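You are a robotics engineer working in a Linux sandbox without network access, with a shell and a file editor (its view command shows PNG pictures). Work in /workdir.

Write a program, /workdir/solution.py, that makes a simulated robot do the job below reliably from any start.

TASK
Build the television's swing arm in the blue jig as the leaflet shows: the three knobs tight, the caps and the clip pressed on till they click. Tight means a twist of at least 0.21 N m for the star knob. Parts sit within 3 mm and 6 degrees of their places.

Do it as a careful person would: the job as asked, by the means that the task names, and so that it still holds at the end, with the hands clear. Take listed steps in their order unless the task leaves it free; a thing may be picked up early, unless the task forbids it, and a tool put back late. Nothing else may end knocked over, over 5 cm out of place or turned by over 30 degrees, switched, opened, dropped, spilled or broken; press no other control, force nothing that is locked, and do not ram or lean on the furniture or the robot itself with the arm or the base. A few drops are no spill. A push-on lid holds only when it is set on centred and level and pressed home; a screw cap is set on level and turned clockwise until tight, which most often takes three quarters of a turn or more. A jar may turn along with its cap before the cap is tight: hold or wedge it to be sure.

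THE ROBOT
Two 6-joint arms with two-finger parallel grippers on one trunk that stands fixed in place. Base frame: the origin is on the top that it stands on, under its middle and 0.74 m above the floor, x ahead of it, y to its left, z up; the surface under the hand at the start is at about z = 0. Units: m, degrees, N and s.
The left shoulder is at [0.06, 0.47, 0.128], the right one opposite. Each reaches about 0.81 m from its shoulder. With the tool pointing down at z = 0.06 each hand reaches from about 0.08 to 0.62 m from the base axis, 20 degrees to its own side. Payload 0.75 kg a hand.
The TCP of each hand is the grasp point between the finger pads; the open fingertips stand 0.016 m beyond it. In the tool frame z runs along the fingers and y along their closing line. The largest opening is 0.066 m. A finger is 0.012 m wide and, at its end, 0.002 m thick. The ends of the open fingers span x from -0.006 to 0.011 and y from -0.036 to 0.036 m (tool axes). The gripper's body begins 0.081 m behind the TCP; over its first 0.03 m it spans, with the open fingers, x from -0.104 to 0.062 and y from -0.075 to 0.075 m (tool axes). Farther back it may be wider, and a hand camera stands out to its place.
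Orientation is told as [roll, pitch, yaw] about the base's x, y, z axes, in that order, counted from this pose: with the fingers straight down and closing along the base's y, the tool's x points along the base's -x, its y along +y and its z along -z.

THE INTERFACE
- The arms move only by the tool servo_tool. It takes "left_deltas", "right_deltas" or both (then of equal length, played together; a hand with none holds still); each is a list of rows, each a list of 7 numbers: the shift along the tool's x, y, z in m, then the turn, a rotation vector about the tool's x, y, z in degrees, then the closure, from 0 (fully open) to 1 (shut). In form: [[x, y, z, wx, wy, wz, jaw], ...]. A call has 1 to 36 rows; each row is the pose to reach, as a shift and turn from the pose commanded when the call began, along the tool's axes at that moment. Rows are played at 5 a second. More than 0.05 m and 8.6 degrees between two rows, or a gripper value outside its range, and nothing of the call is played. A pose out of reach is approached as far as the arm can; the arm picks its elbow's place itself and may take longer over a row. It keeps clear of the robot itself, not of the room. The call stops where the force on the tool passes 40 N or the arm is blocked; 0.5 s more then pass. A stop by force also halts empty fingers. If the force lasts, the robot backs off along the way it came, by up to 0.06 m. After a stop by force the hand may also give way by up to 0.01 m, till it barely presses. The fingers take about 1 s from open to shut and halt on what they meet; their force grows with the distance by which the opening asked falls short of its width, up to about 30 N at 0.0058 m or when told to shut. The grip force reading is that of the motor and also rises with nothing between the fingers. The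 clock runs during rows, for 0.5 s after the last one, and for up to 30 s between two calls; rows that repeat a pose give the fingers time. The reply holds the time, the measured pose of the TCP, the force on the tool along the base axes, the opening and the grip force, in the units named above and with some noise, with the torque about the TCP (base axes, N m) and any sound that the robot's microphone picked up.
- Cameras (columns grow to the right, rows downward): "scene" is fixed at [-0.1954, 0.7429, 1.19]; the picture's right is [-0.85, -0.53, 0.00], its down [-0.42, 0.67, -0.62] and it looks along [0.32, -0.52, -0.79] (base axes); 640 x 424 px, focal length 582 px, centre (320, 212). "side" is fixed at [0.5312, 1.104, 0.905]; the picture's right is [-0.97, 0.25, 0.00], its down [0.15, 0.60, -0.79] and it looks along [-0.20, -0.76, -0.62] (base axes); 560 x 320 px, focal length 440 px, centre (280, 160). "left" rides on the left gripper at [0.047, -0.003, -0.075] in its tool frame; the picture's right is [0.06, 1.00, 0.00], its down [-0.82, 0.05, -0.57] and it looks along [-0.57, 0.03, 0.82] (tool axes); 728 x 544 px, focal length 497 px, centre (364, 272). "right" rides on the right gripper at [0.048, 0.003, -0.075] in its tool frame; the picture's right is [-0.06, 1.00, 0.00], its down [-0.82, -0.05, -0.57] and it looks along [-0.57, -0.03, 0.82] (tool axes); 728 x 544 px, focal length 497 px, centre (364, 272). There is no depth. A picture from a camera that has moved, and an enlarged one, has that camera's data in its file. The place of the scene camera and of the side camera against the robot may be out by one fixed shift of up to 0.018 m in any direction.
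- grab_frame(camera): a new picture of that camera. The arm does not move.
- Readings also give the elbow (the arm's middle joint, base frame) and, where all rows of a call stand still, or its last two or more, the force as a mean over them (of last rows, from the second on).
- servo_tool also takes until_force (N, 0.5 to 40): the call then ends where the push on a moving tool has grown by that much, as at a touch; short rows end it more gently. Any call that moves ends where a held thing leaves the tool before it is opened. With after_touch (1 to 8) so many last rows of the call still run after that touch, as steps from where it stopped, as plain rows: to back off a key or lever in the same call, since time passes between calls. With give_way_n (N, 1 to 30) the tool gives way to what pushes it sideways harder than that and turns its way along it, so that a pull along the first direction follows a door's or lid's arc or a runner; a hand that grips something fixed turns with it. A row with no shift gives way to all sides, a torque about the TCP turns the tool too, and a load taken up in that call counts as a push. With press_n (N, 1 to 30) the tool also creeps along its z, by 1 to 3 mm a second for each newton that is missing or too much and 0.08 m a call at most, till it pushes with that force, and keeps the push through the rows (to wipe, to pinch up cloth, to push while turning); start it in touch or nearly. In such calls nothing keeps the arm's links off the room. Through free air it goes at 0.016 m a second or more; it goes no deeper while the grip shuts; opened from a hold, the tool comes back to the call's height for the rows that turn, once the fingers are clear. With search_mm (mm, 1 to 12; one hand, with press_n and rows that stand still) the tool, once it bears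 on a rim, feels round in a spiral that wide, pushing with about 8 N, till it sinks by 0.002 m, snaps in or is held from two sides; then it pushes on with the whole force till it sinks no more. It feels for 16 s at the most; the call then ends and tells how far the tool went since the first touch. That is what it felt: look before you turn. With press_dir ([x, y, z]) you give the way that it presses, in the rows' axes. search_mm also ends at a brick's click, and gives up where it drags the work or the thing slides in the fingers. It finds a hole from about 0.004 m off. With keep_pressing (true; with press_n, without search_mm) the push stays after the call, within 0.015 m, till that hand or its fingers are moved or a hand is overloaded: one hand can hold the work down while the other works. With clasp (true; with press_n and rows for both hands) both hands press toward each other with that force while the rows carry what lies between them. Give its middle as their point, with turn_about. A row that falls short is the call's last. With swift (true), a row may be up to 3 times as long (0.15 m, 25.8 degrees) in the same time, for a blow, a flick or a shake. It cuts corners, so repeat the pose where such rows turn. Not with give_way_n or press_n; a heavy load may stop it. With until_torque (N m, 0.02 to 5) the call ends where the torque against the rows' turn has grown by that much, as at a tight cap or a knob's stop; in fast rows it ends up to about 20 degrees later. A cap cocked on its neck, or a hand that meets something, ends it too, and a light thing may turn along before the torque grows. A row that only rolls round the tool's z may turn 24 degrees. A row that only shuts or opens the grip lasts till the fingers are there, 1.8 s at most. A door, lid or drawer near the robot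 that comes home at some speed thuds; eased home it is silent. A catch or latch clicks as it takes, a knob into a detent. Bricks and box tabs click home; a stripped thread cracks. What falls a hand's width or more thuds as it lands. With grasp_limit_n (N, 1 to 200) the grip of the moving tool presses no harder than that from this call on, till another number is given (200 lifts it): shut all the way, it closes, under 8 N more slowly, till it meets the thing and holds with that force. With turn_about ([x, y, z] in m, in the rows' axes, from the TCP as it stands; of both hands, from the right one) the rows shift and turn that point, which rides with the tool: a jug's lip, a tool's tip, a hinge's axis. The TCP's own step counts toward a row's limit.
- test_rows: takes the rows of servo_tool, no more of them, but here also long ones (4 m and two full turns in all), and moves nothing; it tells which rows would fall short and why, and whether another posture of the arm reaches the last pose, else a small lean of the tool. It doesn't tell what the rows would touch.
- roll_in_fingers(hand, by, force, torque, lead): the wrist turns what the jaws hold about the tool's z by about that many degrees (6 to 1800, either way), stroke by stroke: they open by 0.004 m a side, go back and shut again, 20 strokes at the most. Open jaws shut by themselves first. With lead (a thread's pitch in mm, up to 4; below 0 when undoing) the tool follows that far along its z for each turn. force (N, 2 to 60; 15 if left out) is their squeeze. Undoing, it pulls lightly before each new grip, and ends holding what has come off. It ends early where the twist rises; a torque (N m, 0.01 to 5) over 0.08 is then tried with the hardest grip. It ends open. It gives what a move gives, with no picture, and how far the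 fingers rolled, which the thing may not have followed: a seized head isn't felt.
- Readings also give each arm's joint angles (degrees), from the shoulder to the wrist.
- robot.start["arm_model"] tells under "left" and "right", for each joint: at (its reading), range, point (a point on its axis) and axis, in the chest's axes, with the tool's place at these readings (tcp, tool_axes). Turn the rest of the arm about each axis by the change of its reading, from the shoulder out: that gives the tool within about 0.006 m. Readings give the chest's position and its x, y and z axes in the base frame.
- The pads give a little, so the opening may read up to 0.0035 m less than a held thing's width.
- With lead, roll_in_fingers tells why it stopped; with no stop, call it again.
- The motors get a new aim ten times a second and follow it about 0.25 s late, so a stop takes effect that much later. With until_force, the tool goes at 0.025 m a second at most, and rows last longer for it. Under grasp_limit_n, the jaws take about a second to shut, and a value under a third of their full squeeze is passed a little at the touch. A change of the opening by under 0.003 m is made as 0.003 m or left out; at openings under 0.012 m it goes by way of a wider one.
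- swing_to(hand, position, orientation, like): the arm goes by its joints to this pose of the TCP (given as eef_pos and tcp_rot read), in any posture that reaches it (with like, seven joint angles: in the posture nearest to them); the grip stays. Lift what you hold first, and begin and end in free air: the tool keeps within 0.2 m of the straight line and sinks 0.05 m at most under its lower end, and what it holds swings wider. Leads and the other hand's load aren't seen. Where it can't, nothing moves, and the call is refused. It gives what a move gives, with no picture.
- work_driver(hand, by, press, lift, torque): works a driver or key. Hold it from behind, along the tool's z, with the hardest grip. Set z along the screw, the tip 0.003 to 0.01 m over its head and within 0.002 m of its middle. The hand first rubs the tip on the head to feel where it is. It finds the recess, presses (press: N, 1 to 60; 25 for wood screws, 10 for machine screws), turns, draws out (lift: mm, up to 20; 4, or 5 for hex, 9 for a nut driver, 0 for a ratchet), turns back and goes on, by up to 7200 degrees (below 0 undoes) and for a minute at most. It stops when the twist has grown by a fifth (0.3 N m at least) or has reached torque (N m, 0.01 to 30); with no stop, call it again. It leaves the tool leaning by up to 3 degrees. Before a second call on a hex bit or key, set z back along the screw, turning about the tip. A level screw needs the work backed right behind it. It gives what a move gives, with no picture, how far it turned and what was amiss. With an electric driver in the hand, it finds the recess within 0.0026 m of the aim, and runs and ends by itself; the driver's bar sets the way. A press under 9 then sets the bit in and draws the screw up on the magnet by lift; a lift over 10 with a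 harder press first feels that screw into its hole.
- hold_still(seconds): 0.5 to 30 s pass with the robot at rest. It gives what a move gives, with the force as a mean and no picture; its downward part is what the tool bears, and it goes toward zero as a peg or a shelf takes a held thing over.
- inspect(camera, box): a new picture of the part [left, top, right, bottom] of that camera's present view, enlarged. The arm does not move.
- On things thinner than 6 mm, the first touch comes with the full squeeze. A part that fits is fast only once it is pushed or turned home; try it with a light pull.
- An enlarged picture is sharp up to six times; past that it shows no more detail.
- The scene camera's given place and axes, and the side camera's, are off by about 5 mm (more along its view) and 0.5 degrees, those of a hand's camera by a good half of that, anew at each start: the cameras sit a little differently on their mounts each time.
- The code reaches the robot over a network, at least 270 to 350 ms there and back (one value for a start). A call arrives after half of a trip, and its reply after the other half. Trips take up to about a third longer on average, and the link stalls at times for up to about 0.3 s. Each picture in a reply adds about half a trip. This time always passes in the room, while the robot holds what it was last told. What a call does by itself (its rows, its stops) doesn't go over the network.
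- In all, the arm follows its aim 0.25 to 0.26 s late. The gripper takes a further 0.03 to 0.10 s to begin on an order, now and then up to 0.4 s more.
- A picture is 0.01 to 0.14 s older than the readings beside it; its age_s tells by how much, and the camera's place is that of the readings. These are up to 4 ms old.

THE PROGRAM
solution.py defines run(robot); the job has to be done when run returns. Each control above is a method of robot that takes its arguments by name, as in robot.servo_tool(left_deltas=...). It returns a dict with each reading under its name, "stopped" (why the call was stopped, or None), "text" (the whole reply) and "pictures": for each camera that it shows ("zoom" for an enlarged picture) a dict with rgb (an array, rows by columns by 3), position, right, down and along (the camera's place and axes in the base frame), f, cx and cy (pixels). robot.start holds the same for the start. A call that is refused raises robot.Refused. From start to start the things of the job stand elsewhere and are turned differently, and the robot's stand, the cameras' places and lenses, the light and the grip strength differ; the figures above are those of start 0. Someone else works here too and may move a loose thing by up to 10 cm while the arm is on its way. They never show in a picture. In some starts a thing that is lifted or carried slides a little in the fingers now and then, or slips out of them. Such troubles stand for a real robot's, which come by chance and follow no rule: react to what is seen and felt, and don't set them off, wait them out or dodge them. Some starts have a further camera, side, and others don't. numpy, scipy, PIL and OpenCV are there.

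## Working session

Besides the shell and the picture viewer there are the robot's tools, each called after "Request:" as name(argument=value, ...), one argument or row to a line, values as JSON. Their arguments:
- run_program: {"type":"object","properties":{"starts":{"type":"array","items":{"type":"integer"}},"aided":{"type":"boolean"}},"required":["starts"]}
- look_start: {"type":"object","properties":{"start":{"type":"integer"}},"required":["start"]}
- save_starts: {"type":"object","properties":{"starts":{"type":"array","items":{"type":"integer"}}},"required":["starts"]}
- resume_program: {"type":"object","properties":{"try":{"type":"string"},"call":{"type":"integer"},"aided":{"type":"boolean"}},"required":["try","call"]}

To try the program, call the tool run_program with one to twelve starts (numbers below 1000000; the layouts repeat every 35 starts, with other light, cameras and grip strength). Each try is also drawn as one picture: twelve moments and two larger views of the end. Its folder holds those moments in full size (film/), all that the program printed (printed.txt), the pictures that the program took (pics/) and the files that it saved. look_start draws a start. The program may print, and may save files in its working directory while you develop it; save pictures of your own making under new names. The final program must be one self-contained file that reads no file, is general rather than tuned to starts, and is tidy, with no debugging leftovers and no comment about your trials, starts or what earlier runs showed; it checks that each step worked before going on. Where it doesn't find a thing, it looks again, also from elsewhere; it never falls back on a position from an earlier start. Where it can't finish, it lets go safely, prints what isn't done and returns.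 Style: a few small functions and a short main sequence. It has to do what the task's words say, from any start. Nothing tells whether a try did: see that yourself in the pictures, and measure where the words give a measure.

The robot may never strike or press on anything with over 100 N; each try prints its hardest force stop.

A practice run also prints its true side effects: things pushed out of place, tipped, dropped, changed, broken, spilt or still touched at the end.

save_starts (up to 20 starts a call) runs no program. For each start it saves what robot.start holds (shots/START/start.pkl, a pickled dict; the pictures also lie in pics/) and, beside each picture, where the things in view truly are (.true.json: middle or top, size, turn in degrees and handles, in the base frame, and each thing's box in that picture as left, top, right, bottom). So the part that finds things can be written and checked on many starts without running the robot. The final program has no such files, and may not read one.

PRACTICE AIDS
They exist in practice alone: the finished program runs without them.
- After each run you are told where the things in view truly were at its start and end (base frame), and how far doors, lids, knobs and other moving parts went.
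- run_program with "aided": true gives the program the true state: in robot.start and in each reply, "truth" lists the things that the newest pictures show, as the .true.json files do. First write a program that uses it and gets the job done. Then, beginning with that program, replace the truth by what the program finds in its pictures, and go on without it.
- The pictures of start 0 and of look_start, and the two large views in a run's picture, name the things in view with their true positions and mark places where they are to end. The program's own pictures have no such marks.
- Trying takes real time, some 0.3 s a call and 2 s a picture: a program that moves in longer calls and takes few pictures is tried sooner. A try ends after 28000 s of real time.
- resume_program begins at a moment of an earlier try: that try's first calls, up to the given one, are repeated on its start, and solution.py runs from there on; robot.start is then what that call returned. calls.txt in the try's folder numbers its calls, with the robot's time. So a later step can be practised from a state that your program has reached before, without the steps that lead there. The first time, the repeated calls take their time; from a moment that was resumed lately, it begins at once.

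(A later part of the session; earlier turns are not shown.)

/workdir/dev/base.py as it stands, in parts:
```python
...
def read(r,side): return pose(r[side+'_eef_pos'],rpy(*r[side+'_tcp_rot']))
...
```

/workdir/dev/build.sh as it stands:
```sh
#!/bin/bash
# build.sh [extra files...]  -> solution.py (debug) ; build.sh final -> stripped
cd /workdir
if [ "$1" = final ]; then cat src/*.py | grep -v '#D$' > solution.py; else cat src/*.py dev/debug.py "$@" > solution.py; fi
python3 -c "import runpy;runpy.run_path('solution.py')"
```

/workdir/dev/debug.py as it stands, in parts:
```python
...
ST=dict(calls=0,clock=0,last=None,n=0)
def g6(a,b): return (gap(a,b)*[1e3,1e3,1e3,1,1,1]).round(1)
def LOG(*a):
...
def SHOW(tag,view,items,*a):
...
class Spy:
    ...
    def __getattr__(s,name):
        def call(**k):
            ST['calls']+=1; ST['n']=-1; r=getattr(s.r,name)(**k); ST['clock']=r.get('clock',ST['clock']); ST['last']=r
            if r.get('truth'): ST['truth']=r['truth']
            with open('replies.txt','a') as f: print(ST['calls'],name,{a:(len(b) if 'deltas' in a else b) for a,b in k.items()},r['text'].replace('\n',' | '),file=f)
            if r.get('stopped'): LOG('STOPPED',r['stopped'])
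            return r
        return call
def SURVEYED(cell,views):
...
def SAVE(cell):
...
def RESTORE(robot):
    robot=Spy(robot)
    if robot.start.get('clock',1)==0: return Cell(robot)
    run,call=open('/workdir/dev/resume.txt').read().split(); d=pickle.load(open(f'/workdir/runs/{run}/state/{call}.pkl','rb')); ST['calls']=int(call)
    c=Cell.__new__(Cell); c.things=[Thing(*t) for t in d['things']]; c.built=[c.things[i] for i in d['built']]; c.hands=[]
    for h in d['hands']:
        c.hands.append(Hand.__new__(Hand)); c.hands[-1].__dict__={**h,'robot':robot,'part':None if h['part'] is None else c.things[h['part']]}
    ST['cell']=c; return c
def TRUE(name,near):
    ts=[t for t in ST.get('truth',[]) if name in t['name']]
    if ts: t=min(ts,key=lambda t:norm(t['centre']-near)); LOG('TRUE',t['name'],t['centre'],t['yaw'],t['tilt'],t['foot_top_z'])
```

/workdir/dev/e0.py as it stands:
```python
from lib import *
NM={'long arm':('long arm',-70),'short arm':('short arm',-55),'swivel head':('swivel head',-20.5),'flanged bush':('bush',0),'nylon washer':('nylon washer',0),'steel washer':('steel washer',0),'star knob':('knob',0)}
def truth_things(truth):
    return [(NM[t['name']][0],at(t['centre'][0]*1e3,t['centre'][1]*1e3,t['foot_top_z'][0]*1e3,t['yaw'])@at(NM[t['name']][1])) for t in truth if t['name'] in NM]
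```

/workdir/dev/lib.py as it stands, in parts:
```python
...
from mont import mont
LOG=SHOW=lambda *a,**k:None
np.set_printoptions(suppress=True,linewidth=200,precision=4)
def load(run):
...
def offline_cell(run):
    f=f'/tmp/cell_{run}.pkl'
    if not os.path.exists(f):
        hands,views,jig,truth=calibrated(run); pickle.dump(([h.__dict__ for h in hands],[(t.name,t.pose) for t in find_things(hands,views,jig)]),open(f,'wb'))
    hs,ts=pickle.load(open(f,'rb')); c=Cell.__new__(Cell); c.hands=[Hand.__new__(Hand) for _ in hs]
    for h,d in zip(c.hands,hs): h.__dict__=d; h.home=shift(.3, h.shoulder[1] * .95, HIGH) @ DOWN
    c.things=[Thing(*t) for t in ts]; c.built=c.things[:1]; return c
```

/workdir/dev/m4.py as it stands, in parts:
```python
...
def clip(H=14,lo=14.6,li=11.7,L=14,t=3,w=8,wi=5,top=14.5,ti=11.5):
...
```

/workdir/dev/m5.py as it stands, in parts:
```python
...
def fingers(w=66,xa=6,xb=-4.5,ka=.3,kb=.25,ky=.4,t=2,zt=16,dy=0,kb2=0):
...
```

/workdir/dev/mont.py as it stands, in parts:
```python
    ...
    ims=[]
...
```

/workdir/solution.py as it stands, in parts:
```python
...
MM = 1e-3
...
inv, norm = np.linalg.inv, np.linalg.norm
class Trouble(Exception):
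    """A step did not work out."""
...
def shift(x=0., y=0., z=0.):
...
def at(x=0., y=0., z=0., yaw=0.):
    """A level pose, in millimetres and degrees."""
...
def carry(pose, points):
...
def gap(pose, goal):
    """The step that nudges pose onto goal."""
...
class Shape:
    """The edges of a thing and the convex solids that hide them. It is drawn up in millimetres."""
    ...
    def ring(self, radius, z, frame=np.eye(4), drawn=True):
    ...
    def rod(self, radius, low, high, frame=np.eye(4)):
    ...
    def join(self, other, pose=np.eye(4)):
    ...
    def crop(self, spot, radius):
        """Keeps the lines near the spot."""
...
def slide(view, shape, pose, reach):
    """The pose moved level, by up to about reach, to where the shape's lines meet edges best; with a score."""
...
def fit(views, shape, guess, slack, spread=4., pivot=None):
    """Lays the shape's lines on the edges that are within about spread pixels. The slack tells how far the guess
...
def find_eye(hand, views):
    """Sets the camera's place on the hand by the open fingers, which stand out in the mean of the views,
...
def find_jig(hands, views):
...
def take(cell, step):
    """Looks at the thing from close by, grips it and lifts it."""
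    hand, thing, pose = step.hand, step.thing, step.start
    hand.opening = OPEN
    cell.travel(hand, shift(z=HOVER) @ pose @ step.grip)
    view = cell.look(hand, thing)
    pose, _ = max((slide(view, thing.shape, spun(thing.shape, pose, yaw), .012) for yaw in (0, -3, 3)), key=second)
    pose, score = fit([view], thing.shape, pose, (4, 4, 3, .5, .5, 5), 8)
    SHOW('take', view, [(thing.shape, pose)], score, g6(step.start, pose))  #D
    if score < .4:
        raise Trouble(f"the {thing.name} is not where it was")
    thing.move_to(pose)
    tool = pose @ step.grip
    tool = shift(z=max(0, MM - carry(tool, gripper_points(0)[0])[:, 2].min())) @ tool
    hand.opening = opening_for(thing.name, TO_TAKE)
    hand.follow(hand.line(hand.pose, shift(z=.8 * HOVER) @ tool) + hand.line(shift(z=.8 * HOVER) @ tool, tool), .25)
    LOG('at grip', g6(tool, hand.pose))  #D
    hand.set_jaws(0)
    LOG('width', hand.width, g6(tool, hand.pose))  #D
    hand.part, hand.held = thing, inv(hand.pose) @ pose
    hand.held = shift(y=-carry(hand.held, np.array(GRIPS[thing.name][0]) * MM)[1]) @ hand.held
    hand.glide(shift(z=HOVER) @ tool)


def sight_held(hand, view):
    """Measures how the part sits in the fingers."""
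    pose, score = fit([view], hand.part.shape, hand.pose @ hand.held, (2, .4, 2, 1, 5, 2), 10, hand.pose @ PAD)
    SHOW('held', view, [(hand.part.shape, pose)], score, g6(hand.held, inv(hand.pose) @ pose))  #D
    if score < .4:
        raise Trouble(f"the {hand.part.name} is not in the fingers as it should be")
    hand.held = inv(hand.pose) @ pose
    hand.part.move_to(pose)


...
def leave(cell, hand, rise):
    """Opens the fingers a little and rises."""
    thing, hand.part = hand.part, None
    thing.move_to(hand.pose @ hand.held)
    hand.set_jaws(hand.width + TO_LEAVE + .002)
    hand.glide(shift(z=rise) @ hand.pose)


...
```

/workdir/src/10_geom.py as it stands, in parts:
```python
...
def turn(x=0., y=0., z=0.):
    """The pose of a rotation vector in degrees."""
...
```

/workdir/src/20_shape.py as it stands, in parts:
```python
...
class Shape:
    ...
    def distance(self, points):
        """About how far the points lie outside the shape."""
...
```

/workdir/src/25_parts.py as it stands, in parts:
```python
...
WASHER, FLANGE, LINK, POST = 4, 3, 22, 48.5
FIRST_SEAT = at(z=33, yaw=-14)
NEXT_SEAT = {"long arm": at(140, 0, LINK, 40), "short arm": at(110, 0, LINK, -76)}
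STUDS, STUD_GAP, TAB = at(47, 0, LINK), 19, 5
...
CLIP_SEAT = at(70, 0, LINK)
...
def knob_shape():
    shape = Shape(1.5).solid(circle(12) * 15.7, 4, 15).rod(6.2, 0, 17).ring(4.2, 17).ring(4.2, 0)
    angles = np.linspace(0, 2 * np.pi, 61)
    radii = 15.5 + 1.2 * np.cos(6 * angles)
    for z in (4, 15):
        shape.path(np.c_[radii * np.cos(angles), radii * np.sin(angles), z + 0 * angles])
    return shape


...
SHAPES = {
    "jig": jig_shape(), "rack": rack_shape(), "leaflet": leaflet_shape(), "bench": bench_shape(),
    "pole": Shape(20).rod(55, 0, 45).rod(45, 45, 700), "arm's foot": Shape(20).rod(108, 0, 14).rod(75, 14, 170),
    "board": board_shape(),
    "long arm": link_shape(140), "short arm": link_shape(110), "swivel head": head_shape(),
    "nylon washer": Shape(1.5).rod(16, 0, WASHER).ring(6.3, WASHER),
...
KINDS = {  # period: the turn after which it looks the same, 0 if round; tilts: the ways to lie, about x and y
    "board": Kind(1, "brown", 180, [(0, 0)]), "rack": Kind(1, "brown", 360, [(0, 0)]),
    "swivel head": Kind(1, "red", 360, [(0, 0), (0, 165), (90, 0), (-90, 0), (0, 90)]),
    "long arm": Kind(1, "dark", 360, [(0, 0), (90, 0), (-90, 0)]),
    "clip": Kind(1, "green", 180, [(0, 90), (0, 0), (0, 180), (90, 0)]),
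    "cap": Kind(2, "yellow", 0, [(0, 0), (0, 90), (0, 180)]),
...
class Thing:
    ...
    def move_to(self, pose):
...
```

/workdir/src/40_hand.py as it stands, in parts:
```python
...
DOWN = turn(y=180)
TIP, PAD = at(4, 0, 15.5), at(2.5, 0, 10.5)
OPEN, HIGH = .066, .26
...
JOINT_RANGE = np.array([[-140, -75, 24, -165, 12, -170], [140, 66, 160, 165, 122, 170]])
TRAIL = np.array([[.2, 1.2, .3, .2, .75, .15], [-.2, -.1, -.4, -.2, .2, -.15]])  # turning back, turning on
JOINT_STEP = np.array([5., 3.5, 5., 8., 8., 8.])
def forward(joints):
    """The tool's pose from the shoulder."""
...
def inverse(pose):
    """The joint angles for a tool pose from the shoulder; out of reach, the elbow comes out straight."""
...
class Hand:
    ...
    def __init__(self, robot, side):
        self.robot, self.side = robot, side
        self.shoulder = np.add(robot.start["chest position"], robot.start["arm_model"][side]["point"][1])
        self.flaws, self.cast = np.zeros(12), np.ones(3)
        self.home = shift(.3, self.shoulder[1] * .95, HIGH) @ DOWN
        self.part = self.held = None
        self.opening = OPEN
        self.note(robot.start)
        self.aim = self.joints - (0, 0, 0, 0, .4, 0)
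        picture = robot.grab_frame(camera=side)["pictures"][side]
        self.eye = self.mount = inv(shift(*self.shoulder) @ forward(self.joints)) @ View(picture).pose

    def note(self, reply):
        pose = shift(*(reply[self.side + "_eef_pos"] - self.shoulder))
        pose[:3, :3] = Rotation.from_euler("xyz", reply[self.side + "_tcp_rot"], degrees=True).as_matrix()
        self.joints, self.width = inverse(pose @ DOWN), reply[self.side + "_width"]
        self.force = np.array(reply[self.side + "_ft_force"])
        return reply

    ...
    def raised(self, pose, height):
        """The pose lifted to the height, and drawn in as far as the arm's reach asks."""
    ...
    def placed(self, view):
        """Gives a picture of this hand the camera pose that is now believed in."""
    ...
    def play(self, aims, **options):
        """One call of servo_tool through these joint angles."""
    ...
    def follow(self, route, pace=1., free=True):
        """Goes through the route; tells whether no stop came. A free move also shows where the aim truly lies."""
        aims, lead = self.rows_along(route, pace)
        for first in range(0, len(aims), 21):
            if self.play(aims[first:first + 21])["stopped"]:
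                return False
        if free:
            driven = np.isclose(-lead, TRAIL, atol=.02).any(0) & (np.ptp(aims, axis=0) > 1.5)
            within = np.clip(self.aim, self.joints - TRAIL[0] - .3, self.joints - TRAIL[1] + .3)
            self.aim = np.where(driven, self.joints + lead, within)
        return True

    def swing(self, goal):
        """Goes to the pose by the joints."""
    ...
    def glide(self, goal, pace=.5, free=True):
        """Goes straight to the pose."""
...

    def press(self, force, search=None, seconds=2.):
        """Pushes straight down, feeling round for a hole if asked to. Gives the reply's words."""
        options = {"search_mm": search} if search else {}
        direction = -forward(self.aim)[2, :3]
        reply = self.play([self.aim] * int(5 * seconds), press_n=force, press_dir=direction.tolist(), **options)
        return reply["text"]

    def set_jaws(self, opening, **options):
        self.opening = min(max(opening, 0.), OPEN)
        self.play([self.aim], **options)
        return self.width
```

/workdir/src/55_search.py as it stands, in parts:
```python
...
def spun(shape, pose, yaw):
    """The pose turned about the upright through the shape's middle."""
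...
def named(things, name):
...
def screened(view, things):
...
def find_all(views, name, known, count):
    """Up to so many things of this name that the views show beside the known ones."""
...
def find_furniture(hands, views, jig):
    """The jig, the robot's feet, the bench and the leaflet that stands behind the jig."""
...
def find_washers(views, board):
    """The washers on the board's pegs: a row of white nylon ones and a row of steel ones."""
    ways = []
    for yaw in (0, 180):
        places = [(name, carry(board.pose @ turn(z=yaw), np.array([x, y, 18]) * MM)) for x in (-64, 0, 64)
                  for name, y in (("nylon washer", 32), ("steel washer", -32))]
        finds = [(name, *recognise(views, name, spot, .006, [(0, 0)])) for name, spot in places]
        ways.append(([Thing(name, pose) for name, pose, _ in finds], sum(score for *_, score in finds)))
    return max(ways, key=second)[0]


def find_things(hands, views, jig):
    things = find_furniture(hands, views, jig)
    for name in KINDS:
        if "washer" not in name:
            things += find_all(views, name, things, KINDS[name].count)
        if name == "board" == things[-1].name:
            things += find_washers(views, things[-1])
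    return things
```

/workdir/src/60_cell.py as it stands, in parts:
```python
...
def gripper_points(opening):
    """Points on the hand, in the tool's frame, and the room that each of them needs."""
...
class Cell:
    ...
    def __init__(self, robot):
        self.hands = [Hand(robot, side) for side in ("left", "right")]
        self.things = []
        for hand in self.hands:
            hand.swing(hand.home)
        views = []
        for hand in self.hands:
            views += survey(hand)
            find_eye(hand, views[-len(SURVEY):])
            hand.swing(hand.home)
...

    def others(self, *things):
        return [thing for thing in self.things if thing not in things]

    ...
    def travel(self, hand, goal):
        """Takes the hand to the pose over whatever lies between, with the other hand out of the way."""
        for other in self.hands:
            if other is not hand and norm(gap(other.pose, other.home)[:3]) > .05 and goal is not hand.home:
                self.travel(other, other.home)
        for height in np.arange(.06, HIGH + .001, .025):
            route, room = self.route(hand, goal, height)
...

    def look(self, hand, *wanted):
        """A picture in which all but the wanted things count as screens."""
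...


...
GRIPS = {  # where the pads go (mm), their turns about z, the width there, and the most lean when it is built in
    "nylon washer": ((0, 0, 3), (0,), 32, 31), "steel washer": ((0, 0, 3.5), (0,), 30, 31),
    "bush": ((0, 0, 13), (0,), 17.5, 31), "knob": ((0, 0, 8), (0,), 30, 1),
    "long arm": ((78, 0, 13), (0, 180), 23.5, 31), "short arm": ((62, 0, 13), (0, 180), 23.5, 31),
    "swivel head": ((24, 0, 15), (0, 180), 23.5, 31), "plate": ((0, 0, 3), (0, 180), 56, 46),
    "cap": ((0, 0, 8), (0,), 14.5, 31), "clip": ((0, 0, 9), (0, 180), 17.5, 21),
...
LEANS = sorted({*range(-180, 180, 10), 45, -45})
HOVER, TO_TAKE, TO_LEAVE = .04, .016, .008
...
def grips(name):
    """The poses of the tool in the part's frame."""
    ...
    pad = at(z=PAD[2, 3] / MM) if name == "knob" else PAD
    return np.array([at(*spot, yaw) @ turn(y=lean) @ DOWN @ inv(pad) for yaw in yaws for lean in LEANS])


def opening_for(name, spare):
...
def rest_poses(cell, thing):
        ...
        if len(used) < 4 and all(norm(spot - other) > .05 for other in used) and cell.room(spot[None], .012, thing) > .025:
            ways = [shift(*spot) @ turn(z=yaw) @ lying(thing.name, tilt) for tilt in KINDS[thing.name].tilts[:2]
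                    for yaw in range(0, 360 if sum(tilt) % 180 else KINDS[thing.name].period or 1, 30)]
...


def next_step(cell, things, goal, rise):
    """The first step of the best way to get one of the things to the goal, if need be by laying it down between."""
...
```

```bash
cd /workdir
python3 - <<'E'
import re
def sub(f,a,b,c=1):
    s=open(f).read(); assert a in s,(f,a); open(f,'w').write(s.replace(a,b,c))
f='src/40_hand.py'
sub(f,"[[.2, 1.2, .3, .2, .75, .15], [-.2, -.1, -.4, -.2, .2, -.15]]","[[.17, 1.5, .35, .2, .7, .15], [-.17, .1, -.55, -.2, .1, -.15]]")
sub(f,'''            driven = np.isclose(-lead, TRAIL, atol=.02).any(0) & (np.ptp(aims, axis=0) > 1.5)
            within = np.clip(self.aim, self.joints - TRAIL[0] - .3, self.joints - TRAIL[1] + .3)
            self.aim = np.where(driven, self.joints + lead, within)
''','''            trailing = np.isclose(-lead, TRAIL, atol=.02).any(0) & (pace < .3)
            self.aim = np.where(trailing, self.joints + lead, np.clip(self.aim, *(self.joints - TRAIL)))
''')
s=open(f).read(); i=s.index('    def press(self'); j=s.index('    def set_jaws')
s=s[:i]+'''    def descend(self, goal, heights):
        """Comes down over the pose in stages, each of which makes up for the last one's miss."""
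        for height in heights:
            self.glide(shift(z=height) @ goal, .2)
            LOG('  stage', round(height / MM), g6(goal, self.pose))  #D
        for allowed in (.7 * MM, .9 * MM, 1.2 * MM):
            miss = gap(goal, self.pose)
            if norm(miss[:2]) > allowed:
                self.glide(shift(z=min(miss[2], heights[-1])) @ goal, .2)
                LOG('  again', g6(goal, self.pose))  #D

    def press(self, force, seconds=2., **options):
        """Pushes straight down; then a rise that ends at its first touch of load takes the push off."""
        direction = -forward(self.aim)[2, :3]
        reply = self.play([self.aim] * int(5 * seconds), press_n=force, press_dir=direction.tolist(), **options)
        LOG('  pressed', self.pose[:3, 3] * 1000, self.force, reply.get(self.side + '_mean force'))  #D
        for _ in range(4):
            if not reply["stopped"]:
                reply = self.play([inverse(shift(z=.008) @ forward(self.aim))], until_force=.5)
                LOG('  eased', self.pose[:3, 3] * 1000, self.force)  #D

    def roll(self, angle, step=20., **options):
        """Turns the hand clockwise about its own axis. Gives the reply."""
        return self.play(np.linspace(self.aim, self.aim + (0, 0, 0, 0, 0, angle), int(abs(angle) / step) + 2)[1:], **options)

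'''+s[j:]
open(f,'w').write(s)
sub(f,'''        self.force = np.array(reply[self.side + "_ft_force"])
''','''        self.force = np.array(reply[self.side + "_ft_force"])  #D
        self.twist = reply[self.side + "_moment"][2]
        self.clicks += "click" in reply["text"]
''')
sub(f,"        self.opening = OPEN\n","        self.opening, self.clicks = OPEN, 0\n")
f='src/60_cell.py'
sub(f,'''    "long arm": ((78, 0, 13), (0, 180), 23.5, 31), "short arm": ((62, 0, 13), (0, 180), 23.5, 31),
    "swivel head": ((24, 0, 15), (0, 180), 23.5, 31),''','''    "long arm": ((0, 0, 9), (0, 180), 33.8, 31), "short arm": ((0, 0, 9), (0, 180), 33.8, 31),
    "swivel head": ((0, 0, 9), (0, 180), 33.8, 31),''')
sub('src/25_parts.py',"rod(6.2, 0, 17).ring(4.2, 17)","rod(6.2, 0, 17).ring(4.2, 17)")
E
cat > src/70_handle.py <<'E'
# ---------------------------------------------------------------- taking and leaving

def take(cell, step):
    """Looks at the thing from close by, grips it and lifts it."""
    hand, thing, pose = step.hand, step.thing, step.start
    hand.opening = OPEN
    cell.travel(hand, shift(z=HOVER) @ pose @ step.grip)
    view = cell.look(hand, thing)
    pose, _ = max((slide(view, thing.shape, spun(thing.shape, pose, yaw), .012) for yaw in (0, -3, 3)), key=second)
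    pose, score = fit([view], thing.shape, pose, (4, 4, 3, .5, .5, 5), 8)
    SHOW('take', view, [(thing.shape, pose)], score, g6(step.start, pose))  #D
    if score < .4:
        cell.stale = True
        raise Trouble(f"the {thing.name} is not where it was")
    thing.move_to(pose)
    tool = pose @ step.grip
    tool = shift(z=max(0, MM - carry(tool, gripper_points(0)[0])[:, 2].min())) @ tool
    hand.opening = opening_for(thing.name, TO_TAKE)
    hand.descend(tool, (.02, .001))
    hand.set_jaws(0)
    LOG('width', hand.width, g6(tool, hand.pose))  #D
    hand.part, hand.held = thing, inv(hand.pose) @ pose
    hand.held = shift(y=-carry(hand.held, np.array(GRIPS[thing.name][0]) * MM)[1]) @ hand.held
    if not -.005 < hand.width - opening_for(thing.name, 0) < .004:
        leave(hand)
        raise Trouble(f"the fingers missed the {thing.name}")
    hand.glide(shift(z=HOVER) @ tool)


def sight_held(hand, view):
    """Measures how the part sits in the fingers."""
    pose, score = fit([view], hand.part.shape, hand.pose @ hand.held, (2, .4, 2, 1, 5, 2), 10, hand.pose @ PAD)
    SHOW('held', view, [(hand.part.shape, pose)], score, g6(hand.held, inv(hand.pose) @ pose))  #D
    TRUE(hand.part.name, pose[:3, 3])  #D
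    if score < .35:
        raise Trouble(f"the {hand.part.name} is not in the fingers as it should be")
    hand.held = inv(hand.pose) @ pose
    hand.part.move_to(pose)


def leave(hand):
    """Opens the fingers a little and rises."""
    thing, hand.part = hand.part, None
    thing.move_to(hand.pose @ hand.held)
    hand.set_jaws(opening_for(thing.name, TO_LEAVE))
    hand.glide(hand.raised(hand.pose, hand.pose[2, 3] + HOVER))


def lay_down(cell, step):
    hand = step.hand
    cell.travel(hand, shift(z=HOVER) @ step.end @ step.grip)
    sight_held(hand, cell.look(hand, step.thing))
    hand.glide(shift(z=-.003) @ step.end @ inv(hand.held), .2, False)
    LOG('laid', g6(step.end, hand.pose @ hand.held))  #D
    leave(hand)
    step.thing.move_to(step.end)


# ---------------------------------------------------------------- building

Job = collections.namedtuple("Job", "name base seat rise edge proud")


def jobs():
    """The leaflet's steps. Each part has a seat on an earlier one. Counted from the seat, it clears its post at rise,
    meets the close fit at edge, and stands proud until it is fastened."""
    for base, link in (("jig", "long arm"), ("long arm", "short arm"), ("short arm", "swivel head")):
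        seat = NEXT_SEAT.get(base, FIRST_SEAT)
        names, levels = ("nylon washer", "bush", link, "steel washer", "knob"), np.cumsum([0, WASHER, FLANGE, LINK, WASHER])
        for name, level, edge, proud in zip(names, levels, (30, 30, 27, POST, POST), (0, 0, 0, 0, 7.5)):
            yield Job(name, base, seat @ at(z=level), *np.array([POST - level, edge - level, proud]) * MM)
    yield Job("plate", "swivel head", STUDS, .016, .016, 0)
    for y in (STUD_GAP, -STUD_GAP):
        yield Job("cap", "swivel head", STUDS @ at(0, y, TAB), .011, .011, .004)
    yield Job("clip", "long arm", CLIP_SEAT, .014, .014, .004)


def sight_seat(cell, view, base, seat):
    """Where the picture shows the seat to be, going by its base and by what is built on that."""
    work, parts = Shape(), cell.built[cell.built.index(base):]
    for thing in parts:
        work.join(thing.shape, thing.pose)
    work.crop(seat[:3, 3], .06)
    move, score = fit([screened(view, cell.others(*parts))], work, np.eye(4), (3, 3, 2, .3, .3, .5), 8, shift(*seat[:3, 3]))
    SHOW('work', view, [(work, move)], score, g6(seat, move @ seat))  #D
    return move @ seat


def set_on(cell, step, job):
    """Lines the part up by a look from beside its post, and lets it down. Gives the seat's pose as seen."""
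    hand = step.hand
    asides = [shift(z=job.rise + .018) @ step.end @ inv(hand.held) @ at(y=y) for y in (-33, 33)]
    cell.travel(hand, max(asides, key=hand.leeway))
    view = cell.look(hand, step.thing)
    sight_held(hand, view)
    seat = sight_seat(cell, view, named(cell.built, job.base), step.end)
    hand.descend(seat @ inv(hand.held), (job.rise + .012, (job.rise + job.edge) / 2 + .007, job.edge + .002))
    hand.press(3, 1.4 + job.edge / .016)
    for _ in range(2):
        LOG('down', g6(seat, hand.pose @ hand.held))  #D
        if gap(seat, hand.pose @ hand.held)[2] > job.proud + .0035:
            hand.press(5, search_mm=3)
    sight_held(hand, cell.look(hand, step.thing))
    LOG('DOWN', g6(seat, hand.pose @ hand.held))  #D
    if norm(gap(seat, hand.pose @ hand.held)[:3]) > job.proud + .004:
        raise Trouble(f"the {job.name} does not go on")
    return seat


def screw_down(hand, seat):
    """Turns the knob down in strokes that end on a lobe's pitch, until it is tight."""
    hand.glide(seat @ inv(hand.held), .2, False)
    for _ in range(14):
        if hand.roll(155 - hand.aim[5], until_torque=.25)["stopped"]:
            for _ in range(5):
                hand.roll(4, 2)
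                LOG('  twist', hand.twist, hand.joints[5])  #D
                if hand.twist > .33:
                    hand.roll(-2)
                    return
        LOG('  stroke', hand.twist, g6(seat, hand.pose @ hand.held)[:3], hand.width)  #D
        hand.set_jaws(opening_for("knob", .014))
        hand.roll(-60 * ((hand.aim[5] + 160) // 60), 23)
        hand.set_jaws(0)
    raise Trouble("the knob does not get tight")


def install(cell, job):
    goal = named(cell.built, job.base).pose @ job.seat
    while True:
        step = next_step(cell, [thing for thing in cell.others(*cell.built) if thing.name == job.name], goal, job.rise + .018)
        try:
            take(cell, step)
        except Trouble:
            LOG(traceback.format_exc())  #D
            if cell.stale:
                cell.take_stock()
            cell.tries = getattr(cell, 'tries', 0) + 1
            if cell.tries > 4:
                raise
            continue
        if step.final:
            break
        lay_down(cell, step)
    seat = set_on(cell, step, job)
    if job.name == "knob":
        screw_down(step.hand, seat)
    elif job.proud:
        step.hand.press(28, 3)
        LOG('clicks', step.hand.clicks, g6(seat, step.hand.pose @ step.hand.held))  #D
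        sight_held(step.hand, cell.look(step.hand, step.thing))  #D
    leave(step.hand)
    step.thing.move_to(step.end)
    cell.built.append(step.thing)
    sight_seat(cell, cell.look(step.hand), named(cell.built, job.base), step.end); TRUE(job.name, step.thing.middle, step.thing.middle); SAVE(cell)  #D


E
python3 - <<'E'
def sub(f,a,b,c=1):
    s=open(f).read(); assert a in s,(f,a); open(f,'w').write(s.replace(a,b,c))
f='/workdir/src/60_cell.py'
s=open(f).read(); i=s.index('        self.things = []\n'); j=s.index('    def others')
s=s[:i]+'''        self.things, self.surveys = [], 0
        views = self.survey()
        for hand in self.hands:
            find_eye(hand, [view for view in views if view.hand is hand])
        self.furniture = find_furniture(self.hands, views, find_jig(self.hands, [view.hand.placed(view) for view in views]))
        self.built = [self.furniture.pop(0)]
        self.take_stock(views)
        SURVEYED(self, views)  #D

    def survey(self):
        """Pictures of the whole bench, each time from other angles."""
        views = []
        for hand in self.hands:
            self.travel(hand, hand.home)
        for hand in self.hands:
            views += survey(hand, (0, 20, -20, 35, -35)[self.surveys % 5])
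            hand.swing(hand.home)
        self.surveys += 1
        return views

    def take_stock(self, views=None):
        self.things, self.stale = find_things(views or self.survey(), self.furniture + self.built), False

'''+s[j:]
open(f,'w').write(s)
sub(f,"        self.things, self.surveys = [], 0\n","        self.things, self.surveys = [], 0\n        for hand in self.hands:\n            hand.swing(hand.home)\n")
sub(f,'''        for hand in self.hands:
            self.travel(hand, hand.home)
        for hand in self.hands:
            views +=''','''        self.park(*self.hands)
        for hand in self.hands:
            views +=''')
sub(f,'''        for other in self.hands:
            if other is not hand and norm(gap(other.pose, other.home)[:3]) > .05 and goal is not hand.home:
                self.travel(other, other.home)
''','''        if goal is not hand.home:
            self.park(*(other for other in self.hands if other is not hand))
''')
sub(f,'''    def look(self, hand, *wanted):''','''    def park(self, *hands):
        for hand in hands:
            if norm(gap(hand.pose, hand.home)[:3]) > .05:
                self.travel(hand, hand.home)

    def look(self, hand, *wanted):''')
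sub(f,"KINDS[thing.name].tilts[:2]","KINDS[thing.name].tilts[:1 + (thing.shape.radius < .03)]")
f='/workdir/src/55_search.py'
s=open(f).read(); i=s.index('def find_things')
s=s[:i]+'''def find_things(views, known):
    """The known things and all the loose ones that the views show."""
    things = list(known)
    for name, kind in KINDS.items():
        missing = kind.count - sum(thing.name == name for thing in things)
        if missing > 0:
            things += find_all(views, name, things, missing)
        if name == "board" == things[-1].name:
            things += find_washers(views, things[-1])
    return things


'''
open(f,'w').write(s)
sub(f,"ways.append(([Thing(name, pose) for name, pose, _ in finds], sum(score for *_, score in finds)))","ways.append(([Thing(name, pose) for name, pose, score in finds if score > .5], sum(score for *_, score in finds)))\n        LOG('washers', np.round([f[2] for f in finds], 2))  #D")
f='/workdir/dev/debug.py'
sub(f,"c.built=[c.things[i] for i in d['built']]; c.hands=[]","c.built=[c.things[i] for i in d['built']]; c.hands=[]; c.stale=False; c.surveys=1; c.furniture=[t for t in c.things if t.name not in KINDS and t.name!='jig']")
s=open(f).read(); i=s.index('def TRUE')
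s=s[:i]+'''def TRUE(name,near,want=None):
    ts=[t for t in ST.get('truth',[]) if name in t['name']]
    if ts: t=min(ts,key=lambda t:norm(t['centre']-near)); LOG('  TRUE',t['name'],t['centre'],t['yaw'],'tilt',t['tilt'],t['foot_top_z'],'' if want is None else f"ERR {((t['centre']-want)*1e3).round(1)}")
'''
s=s.replace("            if r.get('stopped'): LOG('STOPPED',r['stopped'])\n","            if r.get('stopped') and not (k.get('until_force') and 'touch' in r['stopped']): LOG('STOPPED',r['stopped'].replace('; the commanded pose is now the measured one',''))\n            for l in r['text'].split('\\n'):\n                if any(w in l for w in('sound','click','thud','crack','heard')): LOG('SOUND',l)\n")
open(f,'w').write(s)
sub('/workdir/dev/lib.py',"find_things(hands,views,jig)","find_things(views,find_furniture(hands,views,jig))")
sub('/workdir/dev/lib.py',"LOG=SHOW=","LOG=SHOW=TRUE=")
E
sed -i 's/find_things(hands,views,jig)/find_things(views,find_furniture(hands,views,jig))/' dev/v9.py
cat > dev/t1.py <<'E'
def run(robot):
    try:
        cell=RESTORE(robot)
        for job in list(jobs())[len(cell.built)-1:]: install(cell,job)
        cell.park(*cell.hands)
    except Exception: LOG(traceback.format_exc())
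E
dev/build.sh dev/t1.py; cat dev/v9.py dev/p1.py; python3 -c "
import pickle;s=pickle.load(open('shots/0/start.pkl','rb'));print(s.keys())"; python3 -m pyflakes solution.py 2>&1 | head
```

```text
from lib import *
import e0
ims=[]
for run in sys.argv[1:]:
    hands,views,jig,truth=calibrated(run); t=time.time()
    things=find_things(views,find_furniture(hands,views,jig)); print(run,'time',round(time.time()-t,1),[(t.name,g6(np.eye(4),inv(jig)@t.pose).round()) for t in things if t.name in('leaflet')])
    bad=[]
    for n,T in e0.truth_things(truth):
        d=min([(norm(gap(T,t.pose)[:3])*1e3,t.pose[2,2]) for t in things if t.name==n]+[(999,0)])
        if d[0]>5 or d[1]<.99: bad.append((n,T[:2,3],np.round(d,2)))
    tp=[t for t in truth if 'plate' in t['name']][0]
    print('  BAD',bad,'plate',tp['centre'],tp['yaw'],tp['tilt'],[(t.middle.round(3),round(np.degrees(np.arccos(t.pose[2,2]))),round(t.pose[2,0],2)) for t in things if t.name=='plate'])
    for th in things:
        if th.name in('plate',):
            v=best_views([screened(v,[t for t in things if t is not th]) for v in views],th.pose[:3,3]*(1,1,0),th.shape.radius*.7); ims+=[draw(v,[(th.shape,th.pose)],True,300) for v in (v*2)[:2]]
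mont(ims,5,300,'/workdir/view/%s.png'%sys.argv[1])
import lib
from lib import *
def say(*a): print(*[np.round(x,2) if isinstance(x,(float,np.ndarray)) else x for x in a[1:-1]],end=' | ')
lib.LOG=say
for run in sys.argv[1:]:
    c=offline_cell(run); seat=c.built[0].pose@FIRST_SEAT; jobs=[]; print('\n',run)
    for link in('long arm','short arm','swivel head'):
        jobs+=[('nylon washer',seat,.06),('bush',seat@at(z=4),.055),(link,seat@at(z=7),.05),('steel washer',seat@at(z=29),.03),('knob',seat@at(z=33),.03)]
        L=seat@at(z=7); seat=L@NEXT_SEAT.get(link,np.eye(4))
        if link=='long arm': clip=L@CLIP_SEAT
    jobs+=[('plate',L@STUDS,.03),('cap',L@STUDS@at(0,19,5),.025),('cap',L@STUDS@at(0,-19,5),.025),('clip',clip,.03)]
    for name,goal,rise in jobs:
        t=time.time()
        try:
          for k in range(4):
            s=next_step(c,[x for x in c.others(*c.built) if x.name==name],goal,rise); s.thing.move_to(s.end)
            if s.final: c.built.append(s.thing); break
        except (Trouble,IndexError) as e: print('FAIL',name,e,end='')
        print(round(time.time()-t,1))
dict_keys(['stopped', 'text', 'clock', 'left_eef_pos', 'left_tcp_rot', 'left_ft_force', 'left_moment', 'left_width', 'left_grasp_force', 'left_joint angles', 'left_elbow', 'right_eef_pos', 'right_tcp_rot', 'right_ft_force', 'right_moment', 'right_width', 'right_grasp_force', 'right_joint angles', 'right_elbow', 'chest position', 'chest axes', 'pictures', 'arm_model'])
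python3.13: No module named pyflakes
```

```bash
cd /workdir/dev && (timeout 280 python3 v9.py 011_start0 011_start21 2>&1 | cut -c1-400) & cd /workdir/dev && timeout 280 python3 p1.py 011_start0 011_start12 011_start21 011_start3 2>&1 | grep -vE "^(nylon|bush|steel|knob).* final [^|]*\| [0-9.]+$" | cut -c1-330; wait
```

```text
011_start0 time 19.5 [('leaflet', array([145., 210.,   3.,  -0.,  -0.,  82.]))]
  BAD [] plate [0.348, 0.418, 0.013] -131.0 90 [(array([0.347, 0.419, 0.011]), 90, np.float64(-1.0))]
011_start21 time 18.6 [('leaflet', array([143., 215.,   4.,   0.,  -0.,  87.]))]
  BAD [('nylon washer', array([ 0.304, -0.334]), array([5.04, 1.  ])), ('bush', array([ 0.09 , -0.065]), array([5.83, 1.  ])), ('nylon washer', array([ 0.306, -0.398]), array([5.63, 1.  ])), ('bush', array([ 0.188, -0.518]), array([6.18, 1.  ])), ('knob', array([ 0.678, -0.303]), array([5.64, 1.  ])), ('knob', array([ 0.345, -0.572]), array([6., 1.])), ('knob', array([ 0.633, -0.436]), array([6.16
 |  |  |  |  |  |  |  |  |  |  |  | 
 011_start0
long arm left -0.31 final [ 0.6   0.22 -0.  ] 10.17 [0.34 0.1  0.04] 10.0 | 0.1
short arm left -0.34 final [ 0.27  0.29 -0.  ] 9.96 [ 0.3  -0.03  0.07] 10.0 | 0.1
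swivel head left -2.37  [ 0.18  0.45 -0.  ] 20.01 [0.18 0.02 0.  ] 20.0 | swivel head right -0.0 final [0.18 0.02 0.  ] 0.0 [ 0.35 -0.13  0.1 ] 0.0 | 2.8
FAIL plate no hand can bring the plate to its place1.9
cap right -0.13 final [ 0.49 -0.08 -0.  ] 10.19 [ 0.33 -0.18  0.12] 10.0 | 0.9
cap right -0.51 final [ 0.47  0.   -0.  ] 19.85 [ 0.3  -0.15  0.12] 20.0 | 0.6
clip right -3.72  [0.15 0.05 0.01] 40.21 [ 0.12 -0.06  0.01] 50.0 | clip left -0.02 final [ 0.12 -0.06  0.01] 0.0 [0.32 0.04 0.06] 0.0 | 10.7

 011_start12
long arm right -0.03 final [ 0.11 -0.15 -0.  ] 0.5 [ 0.29 -0.04  0.04] 0.0 | 0.1
short arm left -1.2  [ 0.37  0.08 -0.  ] 9.83 [ 0.15 -0.01  0.  ] 10.0 | short arm right -0.04 final [ 0.15 -0.01  0.  ] 0.0 [ 0.25 -0.18  0.07] 0.0 | 1.5
swivel head left -1.42  [ 0.08  0.29 -0.  ] 1.26 [ 0.13 -0.04  0.  ] 0.0 | swivel head right -0.0 final [ 0.13 -0.04  0.  ] 0.0 [ 0.3  -0.28  0.1 ] 0.0 | 2.3
plate left -4.02  [0.15 0.14 0.01] 0.92 [0.15 0.15 0.02] 0.0 | plate right -2.94 final [0.15 0.15 0.02] 50.0 [ 0.27 -0.31  0.12] 40.0 | 2.8
cap right -0.61 final [ 0.39 -0.37  0.  ] 9.76 [ 0.28 -0.32  0.12] 10.0 | 1.2
cap right -0.62 final [ 0.38 -0.28  0.  ] 9.73 [ 0.25 -0.29  0.12] 10.0 | 0.8
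clip left -3.77  [0.31 0.17 0.01] 45.55 [0.12 0.06 0.01] 45.0 | clip right -0.01 final [0.12 0.06 0.01] 0.0 [ 0.27 -0.11  0.06] 0.0 | 8.3
 |  |  |  |  |  |  |  |  |  |  |  | 
 011_start21
long arm left -1.39 final [ 0.26  0.21 -0.  ] 20.07 [0.34 0.1  0.04] 20.0 | 1.1
short arm left -0.2 final [ 0.25  0.33 -0.  ] 10.37 [ 0.3  -0.03  0.07] 10.0 | 0.1
swivel head left -1.76  [ 0.21  0.48 -0.  ] 20.6 [0.14 0.01 0.  ] 20.0 | swivel head right -0.02 final [0.14 0.01 0.  ] 0.0 [ 0.35 -0.13  0.1 ] 0.0 | 2.7
FAIL plate no hand can bring the plate to its place1.1
cap right -0.51 final [ 0.43  0.01 -0.  ] 19.48 [ 0.33 -0.18  0.12] 20.0 | 1.0
cap right -1.14 final [ 0.48  0.03 -0.  ] 29.68 [ 0.31 -0.15  0.12] 30.0 | 0.6
clip right -3.73  [ 0.44 -0.16  0.01] 44.99 [ 0.12 -0.06  0.01] 45.0 | clip left -0.02 final [ 0.12 -0.06  0.01] 0.0 [0.32 0.03 0.06] 0.0 | 9.6
 |  |  |  |  |  |  |  |  |  |  |  | 
 011_start3
long arm left -0.07 final [ 0.2   0.09 -0.  ] 0.19 [0.34 0.01 0.04] 0.0 | 0.1
short arm left -1.14  [ 0.1   0.19 -0.  ] 0.28 [ 0.18 -0.06  0.  ] 0.0 | short arm right -0.12 final [ 0.18 -0.06  0.  ] 0.0 [ 0.3  -0.13  0.07] 0.0 | 2.1
swivel head left -1.13  [ 0.25  0.25 -0.  ] 0.27 [ 0.2 -0.   0. ] 0.0 | swivel head right -0.05 final [ 0.2 -0.   0. ] 0.0 [ 0.35 -0.23  0.1 ] 0.0 | 3.5
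plate left -4.96  [0.55 0.17 0.02] 11.17 [0.12 0.07 0.02] 10.0 | plate right -3.59 final [0.12 0.07 0.02] 50.0 [ 0.32 -0.26  0.12] 40.0 | 2.9
cap right -0.62 final [ 0.18 -0.18 -0.  ] 9.76 [ 0.33 -0.27  0.12] 10.0 | 1.2
cap right -1.24 final [ 0.5  -0.03 -0.  ] 20.34 [ 0.3  -0.24  0.12] 20.0 | 0.6
clip right -4.85  [ 0.21 -0.11  0.01] 10.0 [0.18 0.   0.01] 10.0 | clip right -3.68  [0.18 0.   0.01] 40.0 [ 0.12 -0.06  0.01] 50.0 | clip right -0.01 final [ 0.12 -0.06  0.01] 0.0 [ 0.32 -0.06  0.06] 0.0 | 20.9
```

```bash
cd /workdir && cat > dev/ed.py <<'E'
def sub(f,a,b,c=1):
    f=path(f); s=open(f).read(); assert a in s,(f,a); open(f,'w').write(s.replace(a,b,c))
def path(f):
    import glob
    return glob.glob(f'/workdir/src/{f}_*.py')[0] if isinstance(f,int) else '/workdir/'+f
def between(f,a,b,new):
    f=path(f); s=open(f).read(); i=s.index(a); j=s.index(b,i+1) if b else len(s); open(f,'w').write(s[:i]+new+s[j:])
E
cd dev && python3 - <<'E'
from ed import *
sub(60,'''    return np.array([at(*spot, yaw) @ turn(y=lean) @ DOWN @ inv(pad) for yaw in yaws for lean in LEANS])
''','''    tools = [at(*spot, yaw) @ turn(y=lean) @ DOWN @ inv(pad) for yaw in yaws for lean in LEANS]
    points, needs = gripper_points(opening_for(name, TO_LEAVE))
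    return np.array([tool for tool in tools if (SHAPES[name].distance(carry(tool, points)) > needs * .6).all()])
''')
E
python3 -c "
from lib import *
for n in GRIPS: g=grips(n); print(n,len(g),[int(round(np.degrees(np.arctan2(-t[0,2],-t[2,2])))) for t in g] if n in('plate','long arm') else '')"
cd ..; dev/build.sh dev/t1.py
```

```text
nylon washer 38 
steel washer 38 
bush 26 
knob 38 
long arm 55 [-180, -170, -160, -150, -140, -130, -120, -110, -100, -90, -80, -70, -60, -50, -45, -40, -30, -20, -10, 0, 10, 20, 30, 140, 150, 160, 170, -180, 170, 160, 150, 45, 40, 30, 20, 10, 0, -10, -20, -30, -40, -45, -50, -60, -70, -80, -90, -100, -110, -120, -130, -140, -150, -160, -170]
short arm 55 
swivel head 55 
plate 41 [-180, -170, -160, -150, -140, -130, -120, -110, -100, -90, -80, -70, -60, -50, -45, -40, -30, -20, 40, 90, 130, 140, 90, 0, -20, -30, -40, -45, -50, -60, -70, -80, -90, -100, -110, -120, -130, -140, -150, -160, -170]
cap 38 
clip 6 
```

Request:
run_program(
  starts=[12,3,0,8],
  aided=true,
)

```text
start 12: the program ran to its end; ended at 224 s after 93 calls; force stops 0; side effects: sa bush1 is still touched; picture: runs/016_start12/film.png
truly, at the start (base frame, m): nylon washer middle [0.251, -0.441, 0.02], turned 86.0 degrees; flanged bush middle [0.448, -0.335, 0.012], turned -34.0 degrees; long arm middle [0.109, -0.217, 0.035], turned -93.0 degrees; steel washer middle [0.315, -0.446, 0.02], turned 86.0 degrees; nylon washer middle [0.246, -0.505, 0.02], turned 86.0 degrees; flanged bush middle [0.479, -0.441, 0.012], turned 45.0 degrees; short arm middle [0.429, 0.073, 0.035], turned -2.0 degrees; steel washer middle [0.31, -0.51, 0.02], turned 86.0 degrees; nylon washer middle [0.241, -0.568, 0.02], turned 86.0 degrees;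 flanged bush middle [0.426, -0.503, 0.012], turned 10.0 degrees; swivel head middle [0.104, 0.29, 0.02], turned 4.0 degrees; steel washer middle [0.305, -0.573, 0.02], turned 86.0 degrees; television plate middle [0.157, 0.147, 0.013], turned 4.0 degrees; star knob middle [0.402, -0.235, 0.009], turned 12.0 degrees; star knob middle [0.439, -0.578, 0.009], turned 22.0 degrees; star knob middle [0.405, -0.708, 0.009], turned -12.0 degrees
truly, at the end (base frame, m): nylon washer middle [0.25, -0.439, 0.02], turned 85.0 degrees; flanged bush middle [0.448, -0.335, 0.012], turned -34.0 degrees; long arm middle [0.109, -0.217, 0.035], turned -93.0 degrees; steel washer middle [0.314, -0.445, 0.02], turned 85.0 degrees; nylon washer middle [0.244, -0.503, 0.02], turned 85.0 degrees; flanged bush middle [0.288, -0.045, 0.05], turned 101.0 degrees; short arm middle [0.429, 0.073, 0.035], turned -2.0 degrees; steel washer middle [0.308, -0.509, 0.02], turned 85.0 degrees; nylon washer middle [0.288, -0.044, 0.036], turned -110.0 degrees; flanged bush middle [0.426, -0.503, 0.012], turned 10.0 degrees; swivel head middle [0.104, 0.29, 0.02], turned 4.0 degrees; steel washer middle [0.302, -0.573, 0.02], turned 85.0 degrees; television plate middle [0.157, 0.147, 0.013], turned 4.0 degrees; star knob middle [0.402, -0.235, 0.009], turned 12.0 degrees; star knob middle [0.439, -0.578, 0.009], turned 22.0 degrees; star knob middle [0.405, -0.708, 0.009], turned -12.0 degrees

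start 3: the program ran to its end; ended at 242 s after 106 calls; force stops 0; side effects: sa long is still touched; picture: runs/016_start3/film.png
truly, at the start (base frame, m): nylon washer middle [0.255, -0.441, 0.02], turned 74.0 degrees; flanged bush middle [0.427, -0.522, 0.012], turned 40.0 degrees; long arm middle [0.144, 0.049, 0.035], turned -144.0 degrees; steel washer middle [0.317, -0.458, 0.02], turned 74.0 degrees; nylon washer middle [0.237, -0.502, 0.02], turned 74.0 degrees; flanged bush middle [0.465, -0.45, 0.012], turned 78.0 degrees; short arm middle [0.106, 0.242, 0.035], turned 77.0 degrees; steel washer middle [0.299, -0.52, 0.02], turned 74.0 degrees; nylon washer middle [0.22, -0.564, 0.02], turned 74.0 degrees; flanged bush middle [0.535, -0.541, 0.012], turned -115.0 degrees; swivel head middle [0.255, 0.27, 0.02], turned 75.0 degrees; steel washer middle [0.282, -0.581, 0.02], turned 74.0 degrees; television plate middle [0.553, 0.167, 0.017], turned 105.0 degrees; star knob middle [0.214, -0.243, 0.009], turned 88.0 degrees; star knob middle [0.436, -0.207, 0.009], turned 148.0 degrees; star knob middle [0.478, -0.374, 0.009], turned 167.0 degrees
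truly, at the end (base frame, m): nylon washer middle [0.338, 0.006, 0.036], turned 129.0 degrees; flanged bush middle [0.338, 0.005, 0.05], turned 105.0 degrees; long arm middle [0.288, -0.054, 0.094], turned -106.0 degrees; steel washer middle [0.315, -0.458, 0.02], turned 75.0 degrees; nylon washer middle [0.237, -0.502, 0.02], turned 75.0 degrees; flanged bush middle [0.465, -0.45, 0.012], turned 78.0 degrees; short arm middle [0.106, 0.242, 0.035], turned 77.0 degrees; steel washer middle [0.298, -0.52, 0.02], turned 75.0 degrees; nylon washer middle [0.22, -0.564, 0.02], turned 75.0 degrees; flanged bush middle [0.535, -0.541, 0.012], turned -115.0 degrees; swivel head middle [0.255, 0.27, 0.02], turned 75.0 degrees; steel washer middle [0.281, -0.581, 0.02], turned 75.0 degrees; television plate middle [0.553, 0.167, 0.017], turned 105.0 degrees; star knob middle [0.214, -0.243, 0.009], turned 88.0 degrees; star knob middle [0.436, -0.207, 0.009], turned 148.0 degrees; star knob middle [0.478, -0.374, 0.009], turned 167.0 degrees

start 0: the program ran to its end; ended at 377 s after 168 calls; force stops 0; side effects: sa bush1 is still touched; picture: runs/016_start0/film.png
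truly, at the start (base frame, m): nylon washer middle [0.25, -0.27, 0.02], turned 62.0 degrees; flanged bush middle [0.343, -0.49, 0.012], turned 7.0 degrees; long arm middle [0.586, 0.289, 0.035], turned 99.0 degrees; steel washer middle [0.307, -0.3, 0.02], turned 62.0 degrees; nylon washer middle [0.22, -0.326, 0.02], turned 62.0 degrees; flanged bush middle [0.458, -0.178, 0.012], turned 41.0 degrees; short arm middle [0.215, 0.295, 0.035], turned 178.0 degrees; steel washer middle [0.276, -0.357, 0.02], turned 62.0 degrees; nylon washer middle [0.19, -0.383, 0.02], turned 62.0 degrees; flanged bush middle [0.438, -0.411, 0.012], turned -56.0 degrees; swivel head middle [0.203, 0.452, 0.02], turned 8.0 degrees; steel washer middle [0.246, -0.413, 0.02], turned 62.0 degrees; television plate middle [0.348, 0.418, 0.013], turned -131.0 degrees; star knob middle [0.645, -0.355, 0.009], turned 171.0 degrees; star knob middle [0.459, -0.24, 0.009], turned -14.0 degrees; star knob middle [0.425, -0.493, 0.009], turned -52.0 degrees
truly, at the end (base frame, m): nylon washer middle [0.338, 0.105, 0.036], turned 75.0 degrees; flanged bush middle [0.343, -0.49, 0.012], turned 7.0 degrees; long arm middle [0.586, 0.289, 0.035], turned 99.0 degrees; steel washer middle [0.306, -0.301, 0.02], turned 62.0 degrees; nylon washer middle [0.22, -0.327, 0.02], turned 62.0 degrees; flanged bush middle [0.338, 0.105, 0.053], turned 74.0 degrees; short arm middle [0.215, 0.295, 0.035], turned 178.0 degrees; steel washer middle [0.276, -0.357, 0.02], turned 62.0 degrees; nylon washer middle [0.19, -0.383, 0.02], turned 62.0 degrees; flanged bush middle [0.438, -0.411, 0.012], turned -56.0 degrees; swivel head middle [0.203, 0.452, 0.02], turned 8.0 degrees; steel washer middle [0.246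, -0.414, 0.02], turned 62.0 degrees; television plate middle [0.348, 0.418, 0.013], turned -131.0 degrees; star knob middle [0.645, -0.355, 0.009], turned 171.0 degrees; star knob middle [0.459, -0.24, 0.009], turned -14.0 degrees; star knob middle [0.425, -0.493, 0.009], turned -52.0 degrees

start 8: the program ran to its end; ended at 237 s after 101 calls; force stops 0; side effects: none; picture: runs/016_start8/film.png
truly, at the start (base frame, m): nylon washer middle [0.268, -0.211, 0.02], turned 95.0 degrees; flanged bush middle [0.092, -0.349, 0.012], turned -174.0 degrees; long arm middle [0.31, 0.459, 0.035], turned -178.0 degrees; steel washer middle [0.332, -0.205, 0.02], turned 95.0 degrees; nylon washer middle [0.274, -0.275, 0.02], turned 95.0 degrees; flanged bush middle [0.372, -0.429, 0.012], turned -110.0 degrees; short arm middle [0.199, 0.343, 0.035], turned -4.0 degrees; steel washer middle [0.338, -0.269, 0.02], turned 95.0 degrees; nylon washer middle [0.28, -0.338, 0.02], turned 95.0 degrees; flanged bush middle [0.442, -0.136, 0.012], turned 96.0 degrees; swivel head middle [0.334, 0.556, 0.02], turned 85.0 degrees; steel washer middle [0.344, -0.332, 0.02], turned 95.0 degrees; television plate middle [0.586, 0.481, 0.015], turned -178.0 degrees; star knob middle [0.642, -0.297, 0.009], turned 23.0 degrees; star knob middle [0.468, -0.224, 0.009], turned -116.0 degrees; star knob middle [0.514, -0.111, 0.009], turned 147.0 degrees
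truly, at the end (base frame, m): flanged bush middle [0.092, -0.349, 0.012], turned -174.0 degrees; long arm middle [0.31, 0.459, 0.035], turned -178.0 degrees; steel washer middle [0.331, -0.206, 0.02], turned 96.0 degrees; nylon washer middle [0.338, 0.205, 0.036], turned 134.0 degrees; flanged bush middle [0.372, -0.429, 0.012], turned -110.0 degrees; short arm middle [0.199, 0.343, 0.035], turned -4.0 degrees; steel washer middle [0.337, -0.27, 0.02], turned 96.0 degrees; flanged bush middle [0.432, -0.14, 0.012], turned 61.0 degrees; swivel head middle [0.334, 0.556, 0.02], turned 85.0 degrees; television plate middle [0.586, 0.481, 0.015], turned -178.0 degrees; star knob middle [0.642, -0.297, 0.009], turned 23.0 degrees; star knob middle [0.468, -0.224, 0.009], turned -116.0 degrees; star knob middle [0.514, -0.111, 0.009], turned 147.0 degrees; lock cap middle [0.386, 0.311, 0.008], turned 7.0 degrees; cable clip middle [0.441, 0.342, 0.008], turned -78.0 degrees; plate stand middle [0.467, 0.455, 0.012], turned -90.0 degrees
```

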